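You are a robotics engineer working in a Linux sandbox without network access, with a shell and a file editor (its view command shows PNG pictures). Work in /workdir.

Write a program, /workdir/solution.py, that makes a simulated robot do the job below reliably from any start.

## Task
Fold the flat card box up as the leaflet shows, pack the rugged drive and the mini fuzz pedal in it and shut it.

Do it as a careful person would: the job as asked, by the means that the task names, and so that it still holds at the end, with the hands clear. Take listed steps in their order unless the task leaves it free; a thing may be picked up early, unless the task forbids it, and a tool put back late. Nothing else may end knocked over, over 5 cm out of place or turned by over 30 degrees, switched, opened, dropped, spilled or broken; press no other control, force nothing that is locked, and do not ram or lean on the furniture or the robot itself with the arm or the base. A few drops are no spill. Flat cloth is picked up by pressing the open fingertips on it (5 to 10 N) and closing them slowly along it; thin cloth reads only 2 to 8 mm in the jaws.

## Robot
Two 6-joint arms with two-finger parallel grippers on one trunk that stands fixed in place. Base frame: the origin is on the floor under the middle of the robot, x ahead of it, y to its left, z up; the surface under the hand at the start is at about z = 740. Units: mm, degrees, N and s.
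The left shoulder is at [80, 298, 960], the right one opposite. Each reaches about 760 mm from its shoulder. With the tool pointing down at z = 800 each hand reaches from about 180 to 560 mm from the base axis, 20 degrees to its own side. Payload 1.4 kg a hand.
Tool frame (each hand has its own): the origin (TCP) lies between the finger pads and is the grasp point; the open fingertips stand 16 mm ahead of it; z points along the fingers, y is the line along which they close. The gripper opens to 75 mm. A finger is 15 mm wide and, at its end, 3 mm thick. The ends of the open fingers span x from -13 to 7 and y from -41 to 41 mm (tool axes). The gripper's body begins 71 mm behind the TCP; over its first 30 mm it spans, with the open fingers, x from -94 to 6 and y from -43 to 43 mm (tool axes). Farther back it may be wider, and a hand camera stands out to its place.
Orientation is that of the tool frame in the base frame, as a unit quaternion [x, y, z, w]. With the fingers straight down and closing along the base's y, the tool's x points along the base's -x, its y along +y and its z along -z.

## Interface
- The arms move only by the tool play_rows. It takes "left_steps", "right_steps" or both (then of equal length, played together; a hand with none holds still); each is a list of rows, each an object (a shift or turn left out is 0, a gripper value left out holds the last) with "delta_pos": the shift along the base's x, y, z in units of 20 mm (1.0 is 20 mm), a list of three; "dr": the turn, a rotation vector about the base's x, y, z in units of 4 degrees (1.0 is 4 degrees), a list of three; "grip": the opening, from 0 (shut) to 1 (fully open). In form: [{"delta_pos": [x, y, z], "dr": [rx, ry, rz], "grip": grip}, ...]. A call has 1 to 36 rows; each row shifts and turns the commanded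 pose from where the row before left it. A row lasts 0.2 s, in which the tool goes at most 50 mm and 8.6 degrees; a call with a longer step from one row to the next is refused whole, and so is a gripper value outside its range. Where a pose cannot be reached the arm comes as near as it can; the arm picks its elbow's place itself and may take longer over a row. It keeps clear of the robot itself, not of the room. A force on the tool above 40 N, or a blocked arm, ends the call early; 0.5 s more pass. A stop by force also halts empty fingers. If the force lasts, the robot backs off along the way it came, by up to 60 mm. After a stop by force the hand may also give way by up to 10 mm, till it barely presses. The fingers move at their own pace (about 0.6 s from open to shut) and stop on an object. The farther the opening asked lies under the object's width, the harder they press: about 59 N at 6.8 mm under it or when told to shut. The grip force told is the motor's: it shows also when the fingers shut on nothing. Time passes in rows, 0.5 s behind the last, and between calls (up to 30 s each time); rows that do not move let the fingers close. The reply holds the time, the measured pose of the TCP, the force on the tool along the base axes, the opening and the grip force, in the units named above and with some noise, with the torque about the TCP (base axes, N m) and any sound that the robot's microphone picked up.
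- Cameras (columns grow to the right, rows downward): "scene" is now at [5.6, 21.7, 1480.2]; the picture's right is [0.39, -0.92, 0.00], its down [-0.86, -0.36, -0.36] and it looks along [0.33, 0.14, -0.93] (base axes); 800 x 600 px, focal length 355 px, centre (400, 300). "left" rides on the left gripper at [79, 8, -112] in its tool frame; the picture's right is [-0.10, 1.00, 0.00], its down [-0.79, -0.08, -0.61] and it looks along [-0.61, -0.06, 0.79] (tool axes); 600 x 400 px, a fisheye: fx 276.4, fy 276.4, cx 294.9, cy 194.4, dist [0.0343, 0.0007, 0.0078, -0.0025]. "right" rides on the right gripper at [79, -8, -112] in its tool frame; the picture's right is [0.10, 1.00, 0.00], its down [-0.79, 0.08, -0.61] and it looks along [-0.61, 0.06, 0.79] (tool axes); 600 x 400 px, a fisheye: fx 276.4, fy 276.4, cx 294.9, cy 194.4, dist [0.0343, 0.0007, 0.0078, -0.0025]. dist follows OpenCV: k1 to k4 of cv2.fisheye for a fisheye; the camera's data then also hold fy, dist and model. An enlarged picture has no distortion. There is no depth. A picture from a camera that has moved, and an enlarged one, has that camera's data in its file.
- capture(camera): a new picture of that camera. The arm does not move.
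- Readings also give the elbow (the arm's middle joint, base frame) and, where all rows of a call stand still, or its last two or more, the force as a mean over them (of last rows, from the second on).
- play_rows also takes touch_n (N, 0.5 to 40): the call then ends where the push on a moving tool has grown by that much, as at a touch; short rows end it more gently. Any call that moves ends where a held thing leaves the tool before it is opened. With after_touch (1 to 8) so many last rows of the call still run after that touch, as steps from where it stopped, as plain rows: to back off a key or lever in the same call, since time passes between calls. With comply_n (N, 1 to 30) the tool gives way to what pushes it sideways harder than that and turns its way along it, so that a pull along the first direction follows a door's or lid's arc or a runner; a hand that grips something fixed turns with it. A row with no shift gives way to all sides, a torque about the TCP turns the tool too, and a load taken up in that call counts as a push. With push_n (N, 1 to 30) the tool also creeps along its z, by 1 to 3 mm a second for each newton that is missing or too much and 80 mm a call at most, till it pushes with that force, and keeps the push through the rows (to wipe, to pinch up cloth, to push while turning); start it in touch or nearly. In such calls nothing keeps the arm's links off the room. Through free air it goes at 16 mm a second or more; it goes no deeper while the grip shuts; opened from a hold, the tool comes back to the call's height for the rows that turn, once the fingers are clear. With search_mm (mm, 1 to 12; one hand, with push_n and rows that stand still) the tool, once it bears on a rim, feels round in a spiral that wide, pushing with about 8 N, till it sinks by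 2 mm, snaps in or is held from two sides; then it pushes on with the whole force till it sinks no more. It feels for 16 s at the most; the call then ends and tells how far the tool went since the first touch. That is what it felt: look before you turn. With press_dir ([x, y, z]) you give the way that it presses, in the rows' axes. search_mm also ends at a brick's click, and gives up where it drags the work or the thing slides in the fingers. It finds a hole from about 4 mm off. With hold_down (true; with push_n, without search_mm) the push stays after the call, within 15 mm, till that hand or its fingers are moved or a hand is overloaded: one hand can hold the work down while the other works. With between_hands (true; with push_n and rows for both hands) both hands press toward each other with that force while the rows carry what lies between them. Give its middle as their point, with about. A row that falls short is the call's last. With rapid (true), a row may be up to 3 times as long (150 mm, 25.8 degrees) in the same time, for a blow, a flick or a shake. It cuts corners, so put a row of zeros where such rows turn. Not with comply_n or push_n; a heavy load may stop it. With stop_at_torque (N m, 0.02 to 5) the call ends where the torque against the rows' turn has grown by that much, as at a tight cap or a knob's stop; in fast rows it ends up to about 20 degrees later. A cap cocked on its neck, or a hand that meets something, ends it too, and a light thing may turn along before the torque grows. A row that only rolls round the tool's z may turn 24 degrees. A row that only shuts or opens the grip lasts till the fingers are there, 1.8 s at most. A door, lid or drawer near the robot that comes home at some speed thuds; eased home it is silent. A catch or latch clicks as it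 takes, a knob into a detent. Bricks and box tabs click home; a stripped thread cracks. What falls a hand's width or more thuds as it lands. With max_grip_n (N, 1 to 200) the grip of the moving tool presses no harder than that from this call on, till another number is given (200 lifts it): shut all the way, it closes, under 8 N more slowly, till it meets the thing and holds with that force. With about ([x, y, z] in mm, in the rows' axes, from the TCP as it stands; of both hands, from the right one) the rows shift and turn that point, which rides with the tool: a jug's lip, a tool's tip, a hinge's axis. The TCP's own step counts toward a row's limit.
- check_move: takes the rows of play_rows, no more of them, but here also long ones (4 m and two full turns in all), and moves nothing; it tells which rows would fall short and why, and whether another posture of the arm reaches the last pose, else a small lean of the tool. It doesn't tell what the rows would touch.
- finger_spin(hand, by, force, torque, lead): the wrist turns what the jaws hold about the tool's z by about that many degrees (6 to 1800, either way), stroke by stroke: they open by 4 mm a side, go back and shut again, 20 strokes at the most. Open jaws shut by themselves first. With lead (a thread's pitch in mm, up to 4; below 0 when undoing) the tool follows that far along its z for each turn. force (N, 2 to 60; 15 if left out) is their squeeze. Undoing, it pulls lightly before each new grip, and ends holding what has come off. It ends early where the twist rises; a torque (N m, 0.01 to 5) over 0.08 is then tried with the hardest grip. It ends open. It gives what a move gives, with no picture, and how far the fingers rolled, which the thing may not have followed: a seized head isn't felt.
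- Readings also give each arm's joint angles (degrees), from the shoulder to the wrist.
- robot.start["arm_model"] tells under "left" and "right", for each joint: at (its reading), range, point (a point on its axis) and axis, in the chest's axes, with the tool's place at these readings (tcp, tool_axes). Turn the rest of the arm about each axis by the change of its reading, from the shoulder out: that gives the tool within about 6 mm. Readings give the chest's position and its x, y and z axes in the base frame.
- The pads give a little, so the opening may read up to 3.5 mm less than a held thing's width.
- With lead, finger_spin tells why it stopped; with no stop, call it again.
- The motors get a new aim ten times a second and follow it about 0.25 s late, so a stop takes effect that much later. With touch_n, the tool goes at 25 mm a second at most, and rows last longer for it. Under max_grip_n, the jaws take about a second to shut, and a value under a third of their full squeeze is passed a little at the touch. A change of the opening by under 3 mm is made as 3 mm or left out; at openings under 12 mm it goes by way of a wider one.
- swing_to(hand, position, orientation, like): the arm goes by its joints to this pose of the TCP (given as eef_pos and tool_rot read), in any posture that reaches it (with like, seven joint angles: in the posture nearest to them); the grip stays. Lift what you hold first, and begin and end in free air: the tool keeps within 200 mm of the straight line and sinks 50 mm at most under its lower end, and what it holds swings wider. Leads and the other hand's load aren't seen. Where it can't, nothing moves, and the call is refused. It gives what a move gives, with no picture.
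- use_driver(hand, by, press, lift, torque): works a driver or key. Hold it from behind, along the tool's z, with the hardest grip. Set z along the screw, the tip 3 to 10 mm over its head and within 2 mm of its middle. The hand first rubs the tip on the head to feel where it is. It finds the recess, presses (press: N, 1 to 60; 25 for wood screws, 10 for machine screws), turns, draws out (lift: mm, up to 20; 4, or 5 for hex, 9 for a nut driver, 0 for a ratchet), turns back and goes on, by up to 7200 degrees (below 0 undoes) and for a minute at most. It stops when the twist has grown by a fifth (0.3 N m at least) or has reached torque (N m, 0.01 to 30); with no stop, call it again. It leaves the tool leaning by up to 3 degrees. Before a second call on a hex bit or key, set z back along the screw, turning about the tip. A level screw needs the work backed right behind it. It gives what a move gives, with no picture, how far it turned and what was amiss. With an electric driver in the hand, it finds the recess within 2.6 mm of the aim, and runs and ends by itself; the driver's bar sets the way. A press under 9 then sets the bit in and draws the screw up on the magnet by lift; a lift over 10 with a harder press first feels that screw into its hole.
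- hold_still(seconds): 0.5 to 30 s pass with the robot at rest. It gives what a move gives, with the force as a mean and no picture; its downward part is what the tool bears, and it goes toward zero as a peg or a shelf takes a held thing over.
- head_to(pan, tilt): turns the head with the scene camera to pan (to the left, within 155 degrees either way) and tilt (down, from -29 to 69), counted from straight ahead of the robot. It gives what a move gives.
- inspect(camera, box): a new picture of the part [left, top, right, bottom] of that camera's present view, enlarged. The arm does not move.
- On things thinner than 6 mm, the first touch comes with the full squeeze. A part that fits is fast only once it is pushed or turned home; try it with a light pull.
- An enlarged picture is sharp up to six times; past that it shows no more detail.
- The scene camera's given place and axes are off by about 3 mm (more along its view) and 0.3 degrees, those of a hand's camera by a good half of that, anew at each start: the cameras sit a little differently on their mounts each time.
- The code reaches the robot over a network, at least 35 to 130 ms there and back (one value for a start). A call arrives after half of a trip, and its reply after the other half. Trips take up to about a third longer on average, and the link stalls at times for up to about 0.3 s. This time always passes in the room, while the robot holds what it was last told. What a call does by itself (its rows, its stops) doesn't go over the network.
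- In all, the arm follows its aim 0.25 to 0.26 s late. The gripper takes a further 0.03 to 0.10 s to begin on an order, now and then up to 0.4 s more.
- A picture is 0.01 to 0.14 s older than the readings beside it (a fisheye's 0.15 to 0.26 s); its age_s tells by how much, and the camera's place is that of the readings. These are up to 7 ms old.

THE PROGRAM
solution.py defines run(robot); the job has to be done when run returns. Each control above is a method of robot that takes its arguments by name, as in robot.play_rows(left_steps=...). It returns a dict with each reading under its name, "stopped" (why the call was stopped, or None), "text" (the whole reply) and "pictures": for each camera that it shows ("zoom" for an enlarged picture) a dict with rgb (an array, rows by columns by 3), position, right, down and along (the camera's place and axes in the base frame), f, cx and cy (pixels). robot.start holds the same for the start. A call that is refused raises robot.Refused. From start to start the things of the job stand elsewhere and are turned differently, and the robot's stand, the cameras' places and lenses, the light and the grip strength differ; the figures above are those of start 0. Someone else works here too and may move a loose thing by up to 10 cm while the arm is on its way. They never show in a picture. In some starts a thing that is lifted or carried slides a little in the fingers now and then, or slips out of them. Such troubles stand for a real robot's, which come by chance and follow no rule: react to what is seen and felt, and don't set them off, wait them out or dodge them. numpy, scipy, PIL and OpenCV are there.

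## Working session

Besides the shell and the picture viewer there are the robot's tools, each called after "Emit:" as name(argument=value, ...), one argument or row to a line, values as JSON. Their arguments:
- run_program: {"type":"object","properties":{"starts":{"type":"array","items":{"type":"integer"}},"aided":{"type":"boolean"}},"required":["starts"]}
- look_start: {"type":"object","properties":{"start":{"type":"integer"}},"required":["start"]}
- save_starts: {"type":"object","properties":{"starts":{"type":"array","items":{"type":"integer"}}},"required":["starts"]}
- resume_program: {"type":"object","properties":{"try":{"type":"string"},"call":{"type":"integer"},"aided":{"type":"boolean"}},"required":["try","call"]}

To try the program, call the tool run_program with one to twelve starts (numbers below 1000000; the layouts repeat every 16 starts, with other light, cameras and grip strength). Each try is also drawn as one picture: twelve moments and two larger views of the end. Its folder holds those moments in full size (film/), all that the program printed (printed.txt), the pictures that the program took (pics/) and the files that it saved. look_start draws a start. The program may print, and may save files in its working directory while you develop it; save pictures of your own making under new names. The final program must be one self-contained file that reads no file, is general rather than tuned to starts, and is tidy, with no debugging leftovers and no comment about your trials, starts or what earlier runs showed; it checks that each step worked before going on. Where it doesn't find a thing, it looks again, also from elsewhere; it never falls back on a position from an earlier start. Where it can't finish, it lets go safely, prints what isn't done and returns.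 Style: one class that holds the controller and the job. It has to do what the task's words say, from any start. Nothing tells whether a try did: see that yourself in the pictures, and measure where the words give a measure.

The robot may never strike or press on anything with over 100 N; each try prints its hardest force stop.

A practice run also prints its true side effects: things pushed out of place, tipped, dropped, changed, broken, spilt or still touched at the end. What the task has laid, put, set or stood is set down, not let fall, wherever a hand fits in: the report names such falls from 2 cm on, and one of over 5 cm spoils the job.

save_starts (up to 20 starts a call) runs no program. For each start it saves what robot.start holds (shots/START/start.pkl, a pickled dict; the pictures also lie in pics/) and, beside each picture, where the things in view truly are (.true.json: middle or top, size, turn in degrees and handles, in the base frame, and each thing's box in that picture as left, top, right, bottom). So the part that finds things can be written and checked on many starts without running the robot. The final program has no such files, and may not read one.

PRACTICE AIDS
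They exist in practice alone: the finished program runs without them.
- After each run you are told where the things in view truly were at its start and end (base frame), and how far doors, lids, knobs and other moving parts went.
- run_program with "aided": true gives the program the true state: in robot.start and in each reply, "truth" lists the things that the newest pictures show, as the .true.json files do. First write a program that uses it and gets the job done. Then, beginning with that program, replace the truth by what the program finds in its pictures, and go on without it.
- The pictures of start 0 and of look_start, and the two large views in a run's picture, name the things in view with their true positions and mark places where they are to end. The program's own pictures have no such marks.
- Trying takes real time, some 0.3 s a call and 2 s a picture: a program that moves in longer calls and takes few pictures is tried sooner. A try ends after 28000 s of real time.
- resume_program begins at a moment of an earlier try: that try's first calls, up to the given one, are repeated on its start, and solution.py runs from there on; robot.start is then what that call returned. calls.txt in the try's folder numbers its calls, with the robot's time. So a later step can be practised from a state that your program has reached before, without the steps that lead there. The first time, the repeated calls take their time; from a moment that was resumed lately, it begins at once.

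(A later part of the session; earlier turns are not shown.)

View /workdir/pics/m.png

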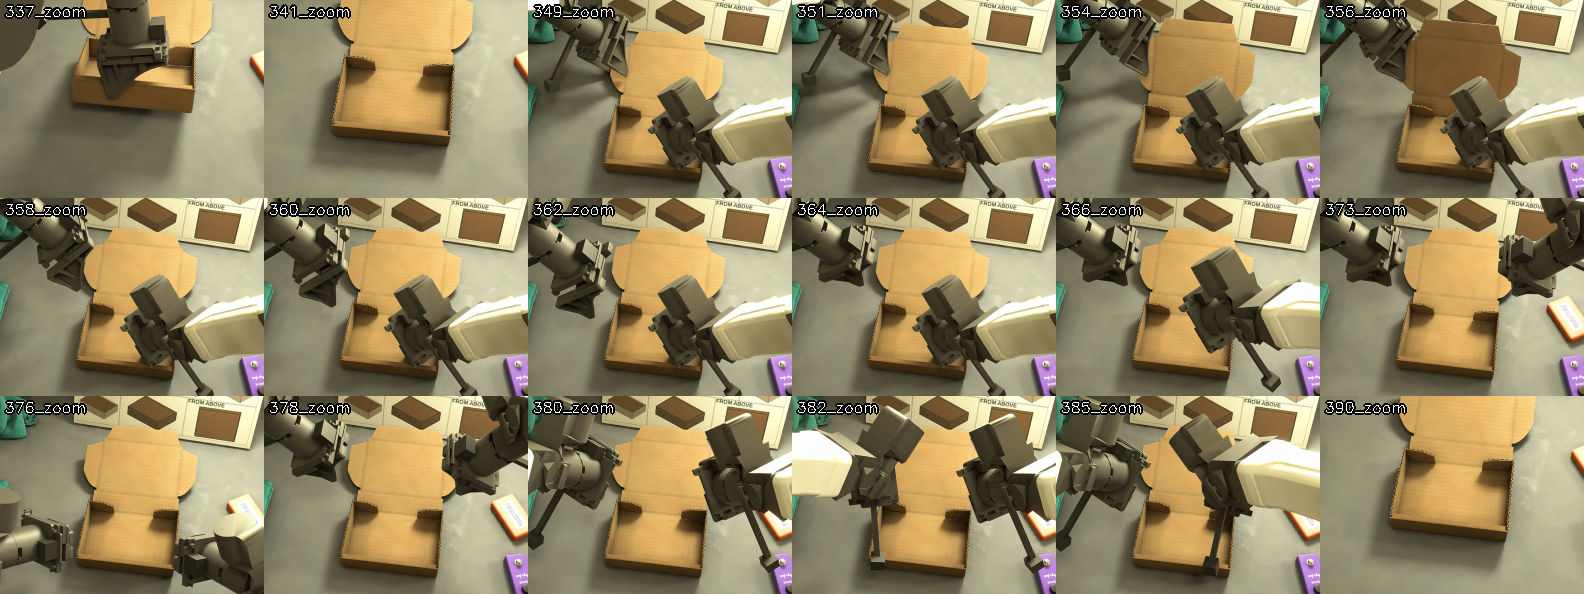

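```bash
cd /workdir && wc -l dev/[a-z]_*.py && cat dev/b_card.py && cat dev/c_ctrl.py
```

```text
  141 dev/a_math.py
   77 dev/b_card.py
  362 dev/c_ctrl.py
  212 dev/d_job.py
   84 dev/z_dev.py
  876 total

# The blank, in the box's frame: x from the floor's middle toward the lid, y to the left, z up.
def both_sides(half):
    return half + [(x, -y) for x, y in half[::-1]]


def blank_panels():
    """name: (parent, point on the crease, axis of the crease, outline)."""
    panels = {
        'floor': (None, None, None, both_sides([(66.6, 91.4), (-66.6, 91.4)])),
        'front': ('floor', (-66.6, 0), (0, 1), both_sides([(-66.6, 93.4), (-110.5, 93.4)])),
        'top': ('front', (-109.8, 0), (0, 1), both_sides([(-110.5, 89.5), (-116.4, 89.5)])),
        'inner': ('top', (-116.4, 0), (0, 1), both_sides(
            [(-116.4, 89.3), (-157.7, 86.4), (-157.7, 68), (-160.7, 66), (-160.7, 35), (-157.7, 33)])),
        'back': ('floor', (66.6, 0), (0, -1), both_sides([(110.5, 92), (66.6, 92)])),
        'lid': ('back', (109.6, 0), (0, -1), both_sides([(233.6, 88), (110.5, 88)])),
        'flap': ('lid', (232.6, 0), (0, -1), both_sides([(268.6, 72), (233.6, 83)])),
    }
    for hand, s in SIGN.items():
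        def own(outline):
            return [(x, s * y) for x, y in outline[::s]]
        panels[hand + ' side'] = ('floor', (0, s * 91.4), (s, 0), own(
            [(64, 91.4), (64, 135), (-64, 135), (-64, 91.4)]))
        panels[hand + ' front ear'] = (hand + ' side', (-63.1, 0), (0, 1), own(
            [(-64, 95), (-64, 133.4), (-99.5, 133.4), (-119.3, 123), (-119.3, 95)]))
        panels[hand + ' back ear'] = (hand + ' side', (63.1, 0), (0, -1), own(
            [(115, 95), (115, 123), (94.5, 133.4), (64, 133.4), (64, 95)]))
        panels[hand + ' wing'] = ('lid', (0, s * 87.1), (s, 0), own(
            [(227.5, 87.1), (214, 122.6), (156, 122.6), (145, 118), (134, 112), (124.5, 104), (118.5, 95),
             (116.5, 87.1)]))
    return panels


PANELS = blank_panels()


def folded(name, folds, points=(0, 0, 0)):
    """Where points of a panel, given as on the flat blank, lie with these fold angles; and the panel's axes."""
    points, axes = np.asarray(points, float), np.eye(3)
    while name != 'floor':
        parent, crease, axis, _ = PANELS[name]
        swing, pivot = turn(folds.get(name, 0) * np.array([*axis, 0])), np.array([*crease, CARD / 2])
        points, axes, name = (points - pivot) @ swing.T + pivot, swing @ axes, parent
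    return points, axes


def blank_rim():
    """Points along the flat blank's outline that have open table beside them, and their outward normals."""
    outlines = [np.float32(panel[3]) for panel in PANELS.values()]
    points, normals = [], []
    for outline in outlines:
        for a, b in zip(np.roll(outline, 1, 0), outline):
            length = np.linalg.norm(b - a)
            along = (b - a) / length
            normal = np.array([along[1], -along[0]])
            for run in np.arange(2.5, length - 2, 4):
                point = a + run * along
                if all(cv2.pointPolygonTest(other, (point + gap * normal).tolist(), False) < 0
                       for other in outlines for gap in (1, 5, 9)):
                    points.append([*point, 0])
                    normals.append([*normal, 0])
    return np.array(points), np.array(normals)


RIM, RIM_NORMALS = blank_rim()


def finger_reach(axes, way, depth):
    """How far the shut fingers stand out from their tip along a direction, within depth of the tip."""
    return max((axes @ [x, y, -up]) @ way for up in (0, depth)
               for x in (6.2 + 0.07 * up, -6.2 - 0.7 * up) for y in (3 + 0.3 * up, -3 - 0.3 * up))


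def lean(tilt, toward, spin=0):
    """Tool axes: spun about the vertical, then tilted so that the fingers point toward that heading."""
    return rz(toward) @ ry(-tilt) @ rz(spin - toward) @ DOWN


class BoxPacker:
    def __init__(self, robot):
        self.robot = robot
        self.now = robot.start
        self.heard = ''
        self.aim = {hand: self.read_pose(hand) for hand in HANDS}
        self.opening = {hand: 75.0 for hand in HANDS}
        self.push = {hand: np.zeros(3) for hand in HANDS}
        self.planned, self.sent = {}, {}
        self.way = {hand: np.zeros(6) for hand in HANDS}
        self.drag = {hand: np.ones(6) for hand in HANDS}
        self.doubt = {hand: np.diag([0.3] * 3 + [0.01] * 3 + [0.1**2] * 6) for hand in HANDS}
        self.eased = {hand: True for hand in HANDS}
        self.errors = {hand: np.zeros(15) for hand in HANDS}
        self.sightings = {hand: [] for hand in HANDS}
        self.scene_shift = np.zeros(3)
        self.overview = None
        self.box = None
        self.folds = {name: 0.0 for name in PANELS if name != 'floor'}

    # ---- readings

    def call(self, name, **arguments):
        reply = getattr(self.robot, name)(**arguments)
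        if 'left_eef_pos' in reply:
            self.now = reply
        return reply

    def read_pose(self, hand):
        return np.array(self.now[hand + '_eef_pos']), Rotation.from_quat(self.now[hand + '_tool_rot']).as_matrix()

    def joints(self, hand):
        told = np.delete(self.now[hand + '_joint angles'], 2)
        fine = inverse(hand, *self.read_pose(hand))
        return fine if np.all(abs(fine - told) < 1) else told

    def true_tcp(self, hand, q, way, errors):
        tcp, axes = forward(hand, q + errors[:6] - BACKLASH * way)
        return tcp + errors[6:9], axes

    def tip(self, hand):
        """Where the point between the fingertips truly is, and the tool's axes."""
        tcp, axes = self.true_tcp(hand, self.joints(hand), self.way[hand], self.errors[hand])
        return tcp + axes @ TCP_TO_TIP, axes

    def joints_for(self, hand, tip, axes):
        errors = self.errors[hand]
        return inverse(hand, tip - axes @ TCP_TO_TIP - errors[6:9], axes) - errors[:6]

    def reaches(self, hand, tip, axes, margin=3):
        q = self.joints_for(hand, tip, axes)
        return bool(np.all(q > JOINT_LOW + margin) and np.all(q < JOINT_HIGH - margin) and q[2] > 22 + 2 * margin
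                    and body_gap(tip, axes) > 2 * margin)

    def bearing(self, hand, at):
        return atand(at[1] - SIGN[hand] * 300, at[0] - 60)

    def leaning(self, hand, points, least=0):
        """The tool leaning along the arm just enough to reach all these points."""
        bearing = self.bearing(hand, np.mean(points, 0))
        for tilt in range(least, 51, 5):
            axes = lean(tilt, bearing, bearing)
            if all(self.reaches(hand, point, axes, 7) for point in points):
                return axes
        return None

    # ---- motion

    def lead(self, hand, q, way, push):
        """How far each joint's command must lie ahead of it to overcome its friction and to give the push."""
        ahead = friction(q) * self.drag[hand] * way
        if push.any():
            ahead += np.degrees(np.degrees(jacobian(hand, q).T @ push) / 1000 / STIFFNESS)
        return ahead

    def learn(self, hand, wanted, way):
        """Kalman update of the commanded pose and the joints' friction from where a free move ended."""
        q = self.joints(hand)
        tcp, axes = forward(hand, q)
        ahead = [forward(hand, q + step) for step in 0.01 * np.eye(6)]
        rates = np.array([np.r_[at - tcp, turn_of(turned @ axes.T)] for at, turned in ahead]).T / 0.01
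        slid = abs(way) == 1
        model = np.c_[np.linalg.inv(rates), -np.diag(friction(q) * way)][slid]
        noise = np.diag(np.array([0.12, 0.2, 0.25, 0.3, 0.2, 0.2])[slid]**2)
        gain = self.doubt[hand] @ model.T @ np.linalg.inv(model @ self.doubt[hand] @ model.T + noise)
        change = gain @ np.clip(q - wanted, -2.5, 2.5)[slid]
        self.doubt[hand] -= gain @ model @ self.doubt[hand]
        self.aim[hand] = self.aim[hand][0] + change[:3], turn(change[3:6]) @ self.aim[hand][1]
        self.drag[hand] += change[6:]

    def move(self, speed=40, spin=25, free=False, by_joints=False, options=None, **paths):
        """Take the hands through their waypoints together; speed and spin are in mm and degrees a second.

        A waypoint holds any of: at (fingertip), axes, gap (opening, mm) and push (force, N)."""
        paths = {hand: path if isinstance(path, list) else [path] for hand, path in paths.items()}
        state, track = {}, {hand: [] for hand in paths}
        for hand in paths:
            at, axes = self.planned[hand][:2] if self.push[hand].any() else self.tip(hand)
            state[hand] = dict(at=at, axes=axes, gap=self.opening[hand], push=self.push[hand])
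        for k in range(max(map(len, paths.values()))):
            goals = {hand: {**state[hand], **(path[k] if k < len(path) else {})} for hand, path in paths.items()}
            seconds = 0
            for hand, goal in goals.items():
                seconds = max(seconds, np.linalg.norm(goal['at'] - state[hand]['at']) / speed, goal.pop('seconds', 0),
                              np.linalg.norm(turn_of(goal['axes'] @ state[hand]['axes'].T)) / spin,
                              abs(goal['gap'] - state[hand]['gap']) / 100,
                              np.linalg.norm(goal['push'] - state[hand]['push']) / 25)
            count = max(1, int(np.ceil(seconds / 0.2 - 0.2)))
            for hand, goal in goals.items():
                old = state[hand]
                swing = turn_of(goal['axes'] @ old['axes'].T)
                ends = [self.joints_for(hand, end['at'], end['axes']) for end in (old, goal)]
                for part in np.arange(1, count + 1) / count:
                    at, gap, push = (old[key] + part * (goal[key] - old[key]) for key in ('at', 'gap', 'push'))
                    q = (ends[0] + part * (ends[1] - ends[0]) if by_joints
                         else self.joints_for(hand, at, turn(part * swing) @ old['axes']))
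                    if not (np.all(q > JOINT_LOW - 2) and np.all(q < JOINT_HIGH + 2)):
                        raise RuntimeError(f'the {hand} hand does not reach {np.round(at)} {q}')
                    track[hand].append((q, gap, push))
            state = goals
        for steps in track.values():
            steps += steps[-1:] * (2 if speed > 80 else 1 if free else 0)
        reply = self.play(track, free, options or {})
        for hand, goal in state.items():
            self.planned[hand] = goal['at'], goal['axes'], track[hand][-1][0]
        return reply

    def play(self, track, free, options):
        """Send joint tracks as rows, each joint led by its friction. An idle arm is eased into its friction."""
        commands, ends = {}, {}
        count = max(map(len, track.values()))
        for hand in HANDS:
            q = self.joints(hand)
            if hand in track:
                slack, way = self.way[hand], np.zeros(6)
                last = q - BACKLASH * slack
                if self.push[hand].any():
                    last, way = self.planned[hand][2], slack * (not self.eased[hand])
                commands[hand] = []
                for q, gap, push in track[hand]:
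                    way, slack = (np.clip(old + (q - last) / 0.08, -1, 1) for old in (way, slack))
                    last, motor = q, q + BACKLASH * slack
                    commands[hand].append((motor + self.lead(hand, q, way, push), gap))
                ends[hand] = motor, way
                self.way[hand], self.push[hand], self.eased[hand] = slack, push, False
            elif not self.eased[hand]:
                commands[hand] = [(q + self.lead(hand, q, np.zeros(6), self.push[hand]), self.opening[hand])] * count
                self.eased[hand] = True
        rows = {hand: [] for hand in commands}
        for k in range(count):
            steps = {}
            for hand in commands:
                tcp, axes = forward(hand, np.clip(commands[hand][k][0], JOINT_LOW + 0.5, JOINT_HIGH - 0.5))
                while body_gap(tcp + axes @ TCP_TO_TIP, axes, max(commands[hand][k][1], self.opening[hand])) < 5:
                    tcp[0] += 1
                steps[hand] = tcp - self.aim[hand][0], turn_of(axes @ self.aim[hand][1].T)
                self.aim[hand] = tcp, axes
            parts = 1 + int(max(max(np.linalg.norm(shift) / 49, np.linalg.norm(swing) / 8.5)
                                for shift, swing in steps.values()))
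            for hand, (shift, swing) in steps.items():
                row = dict(delta_pos=(shift / parts / 20).tolist(), dr=(swing / parts / 4).tolist())
                gap = commands[hand][k][1]
                if gap != self.sent.get(hand):
                    row['grip'] = float(np.clip(gap / 75, 0, 1))
                    self.opening[hand] = self.sent[hand] = gap
                rows[hand] += [row] * parts
        for first in range(0, max(map(len, rows.values())), 36):
            reply = self.call('play_rows', **{hand + '_steps': rows[hand][first:first + 36] for hand in rows}, **options)
            if reply['stopped']:
                for hand in HANDS:
                    self.aim[hand], self.eased[hand] = self.read_pose(hand), False
                    self.doubt[hand] += np.diag([30.0] * 3 + [1.0] * 3 + [0] * 6)
                self.sent = {}
                return reply
            for hand in rows:
                if hand + ' hand out of reach' in reply['text']:
                    self.anchor(hand)
                    ends.pop(hand, None)
        for hand in rows:
            self.doubt[hand] += np.diag([0.15] * 3 + [0.001] * 3 + [0] * 6)
            if free and hand in ends:
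                self.learn(hand, *ends[hand])
        return reply

    def anchor(self, hand):
        """After rows that fell short the commanded pose is unknown: command the present one outright."""
        tcp, axes = self.aim[hand] = self.read_pose(hand)
        self.eased[hand] = False
        try:
            self.call('swing_to', hand=hand, position=tcp.tolist(), like=list(self.now[hand + '_joint angles']),
                      orientation=Rotation.from_matrix(axes).as_quat().tolist())
        except self.robot.Refused:
            self.doubt[hand] += np.diag([100.0] * 3 + [9.0] * 3 + [0] * 6)

    def go(self, hand, at, axes, gap=None, speed=60, spin=30, by_joints=False, within=None, push=None):
        """Move through free air; with within, correct until the fingertip is that near."""
        point = dict(at=np.asarray(at, float), axes=axes, gap=self.opening[hand] if gap is None else gap,
                     push=np.zeros(3))
        self.move(speed, spin, True, by_joints, **{hand: dict(point)})
        for _ in range(3 if within else 0):
            if np.linalg.norm(self.tip(hand)[0] - at) < within:
                break
            self.move(speed, spin, True, **{hand: dict(point, seconds=0.4)})

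    def follow(self, hand, points, within=3.5, most=6, speed=20):
        """Go through waypoints against a load, pushing up to most N harder where the fingertip stays behind."""
        extra = 0
        for point in points:
            way = point.pop('way', point['push'])
            way = way / np.linalg.norm(way)
            for _ in range(4):
                self.move(speed, **{hand: dict(point, push=point['push'] + extra * way)})
                lack = (point['at'] + FLEX * self.push[hand] - self.tip(hand)[0]) @ way
                extra = np.clip(extra + np.clip(0.2 * lack, -1.5, 1.5), 0.5 - point['push'] @ way, most)
                if lack < within:
                    break
            self.note('   follow', _, 'lack', lack, (point['at'] - self.tip(hand)[0]), 'push', self.push[hand])
        return lack

    def park(self, *hands):
        self.move(200, 40, True, True, **{hand: dict(at=np.array([250.0, SIGN[hand] * 380, 960]), axes=DOWN)
                                          for hand in hands})

    # ---- the box's frame

    def on_box(self, x, y, z=0.0):
        return np.array([*self.box[:2], TABLE]) + rz(self.box[2]) @ [x, y, z]

    def in_box(self, point):
        return (np.asarray(point) - [*self.box[:2], TABLE]) @ rz(self.box[2])

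    def spot(self, at, axes, gap=0, finger=0, push=(0, 0, 0), **more):
        """A waypoint from the box's frame; finger +1 or -1 puts that one of the open fingers at the point."""
        axes = rz(self.box[2]) @ axes
        return dict(at=self.on_box(*at) - finger * gap / 2 * axes[:, 1], axes=axes, gap=gap,
                    push=rz(self.box[2]) @ push, **more)

    # ---- pictures

    def picture(self, reply, name):
        camera = dict(reply['pictures'][name])
        u, _, v = np.linalg.svd(np.array([camera['right'], camera['down'], camera['along']]).T)
        camera.update(axes=u @ v, position=np.array(camera['position'], float))
        rgb = camera['rgb'].astype(np.float32)
        camera['light'] = rgb.mean(-1)
        camera['warmth'] = (rgb[..., 0] - rgb[..., 2]) / (camera['light'] + 15)
        return camera

    def look(self, at=None, span=300):
        """A picture from the head: the whole view, or an enlarged one span mm high round a point."""
        if at is None:
            camera = self.overview = self.picture(self.call('capture', camera='scene'), 'scene')
        else:
            view = self.overview
            half = np.clip(span / 2 * view['f'] / ((at - view['position']) @ view['axes'][:, 2]), 50, 290)
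            half = np.array([half * 4 / 3, half])
            middle = np.clip(project(view, at), half, [800, 600] - half)
            frame = [int(value) for value in (*(middle - half), *(middle + half))]
            camera = self.picture(self.call('inspect', camera='scene', box=frame), 'zoom')
        return dict(camera, position=camera['position'] + self.scene_shift)

    def fit_rim(self, camera, place, count, radii):
        """Fit count numbers, with which place(numbers, points) puts the flat blank into the picture."""
        numbers = np.zeros(count)
        for radius in radii:
            here = place(numbers, RIM)
            facing = ((camera['position'] - here) * (place(numbers, RIM + RIM_NORMALS) - here)).sum(1) > 0
            rim = RIM + np.where(facing, 0, CARD)[:, None] * UP
            pixels = project(camera, place(numbers, rim))
            along = project(camera, place(numbers, rim + np.cross(UP, RIM_NORMALS))) - pixels
            normals = along[:, ::-1] * [-1, 1] / (np.linalg.norm(along, axis=1)[:, None] + 1e-9)
            steps = np.arange(-radius - 3, radius + 3.1, 0.5)
            lines = pixels[:, None] + normals[:, None] * steps[:, None]
            drop = np.nan_to_num(-gaussian_filter1d(sample(camera['warmth'], lines, np.nan), 1.5, axis=1, order=1))
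            drop *= np.roll(sample(camera['light'], lines), -5, 1) > 50
            best = drop[:, 6:-6].argmax(1) + 6
            before, peak, after = (drop[np.arange(len(best)), best + k] for k in (-1, 0, 1))
            found = (peak > 0.025) & (peak > before) & (peak > after)
            if found.sum() < 40:
                return None
            offset = steps[best] + 0.25 * (before - after) / (before - 2 * peak + after - 1e-9)
            edges, normals, rim = (pixels + normals * offset[:, None])[found], normals[found], rim[found]
            fit = least_squares(
                lambda x: np.r_[((project(camera, place(x, rim)) - edges) * normals).sum(1), 0.02 * x],
                numbers, loss='cauchy', f_scale=radius / 8)
            numbers = fit.x
        return numbers, int((abs(fit.fun[:-count]) < 0.8).sum()), np.linalg.inv(fit.jac.T @ fit.jac)

    def refine_blank(self, with_height=False):
        camera = self.look(self.on_box(50, 0), 560)
        box = self.box

        def place(x, points):
            return points @ rz(box[2] + x[2]).T + [box[0] + x[0], box[1] + x[1], TABLE + x[3:].sum()]
        fit = self.fit_rim(camera, place, 4 if with_height else 3, (24, 14, 8, 4, 4))
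        if fit is None or fit[1] < 110:
            return False
        self.box = box + fit[0][:3]
        self.scene_shift[2] -= fit[0][3:].sum()
        return True

    def hand_view(self, hand):
        """A picture from a hand, placed where that camera truly is as far as the arm's errors are known."""
        camera = self.picture(self.call('capture', camera=hand), hand)
        tcp, axes = forward(hand, self.joints(hand))
        camera['arm'] = self.joints(hand), self.way[hand].copy(), (camera['position'] - tcp) @ axes, axes.T @ camera['axes']
        camera['position'], camera['axes'] = self.camera_pose(hand, camera['arm'], self.errors[hand])
        return camera

    def camera_pose(self, hand, arm, errors):
        q, way, mount, mount_axes = arm
        tcp, axes = self.true_tcp(hand, q, way, errors)
        return tcp + axes @ (mount + errors[9:12]), axes @ turn(errors[12:]) @ mount_axes

    def sight_blank(self, hand):
        """Learn the arm's errors from where its camera sees the flat blank."""
        camera = self.hand_view(hand)
        eye, origin, heading = camera['position'], self.on_box(0, 0), rz(self.box[2])
        first = np.zeros(3)
        if len(self.sightings[hand]) < 2:
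            warmth = cv2.GaussianBlur(np.clip(camera['warmth'], 0, 0.7), (0, 0), 3)
            inner, outer = ((RIM[::2] + side * RIM_NORMALS[::2]) @ heading.T + origin - eye for side in (-9, 9))
            grid = np.stack(np.meshgrid(*[np.arange(-8, 8.1, 2)] * 3), -1).reshape(-1, 3)
            first = max(grid, key=lambda x: np.nansum(sample(warmth, project(camera, inner @ turn(x) + eye), np.nan)
                                                      - sample(warmth, project(camera, outer @ turn(x) + eye), np.nan)))

        def place(x, points):
            return (points @ heading.T + origin - eye - x[:3]) @ turn(first + x[3:]) + eye
        fit = self.fit_rim(camera, place, 6, (20, 14, 9, 6, 4, 4))
        if fit is None or fit[1] < 70:
            return False
        x, _, spread = fit
        weight = np.linalg.cholesky(np.linalg.inv(spread + np.diag([0.6**2] * 3 + [0.17**2] * 3))).T
        self.sightings[hand].append((camera['arm'], eye + x[:3], turn(first + x[3:]) @ camera['axes'], weight))
        usual = np.array([1, 1.5, 1.5, 4, 4, 4, 6, 6, 2, 1.7, 1.7, 1.7, 0.2, 0.2, 0.2])

        def misfit(errors):
            parts = [errors / usual]
            for arm, position, axes, weight in self.sightings[hand]:
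                at, model_axes = self.camera_pose(hand, arm, errors)
                parts.append(weight @ np.r_[position - at, turn_of(axes @ model_axes.T)])
            return np.concatenate(parts)
        self.errors[hand] = least_squares(misfit, self.errors[hand], loss='soft_l1', f_scale=2).x
        self.note('sight', hand, fit[1], x, first)
        return True

    def calibrate(self, hand):
        s = SIGN[hand]
        for x, y, z, tilt, roll, spin in ((0, 70, 130, 20, 0, 0), (20, 70, 80, 25, -25, 80), (-20, 90, 60, 10, -20, 30),
                                          (40, 20, 70, 40, 0, 0), (40, 60, 70, 20, 20, -30), (0, 0, 80, 30, 15, -80),
                                          (-50, 40, 70, 10, -15, -40), (60, 60, 70, 30, 10, 60)):
            at = self.on_box(x, s * y, z)
            bearing = atand(at[1] - s * 300, at[0] - 60)
            for more in (0, 10, 20, 30):
                axes = rz(bearing) @ ry(-tilt - more) @ rx(s * roll) @ rz(s * spin) @ DOWN
                if tilt + more <= 50 and self.reaches(hand, at, axes, 8):
                    self.go(hand, at, axes, 0, 150, 40, by_joints=True)
                    self.call('hold_still', seconds=0.5)
                    self.sight_blank(hand)
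                    break
```

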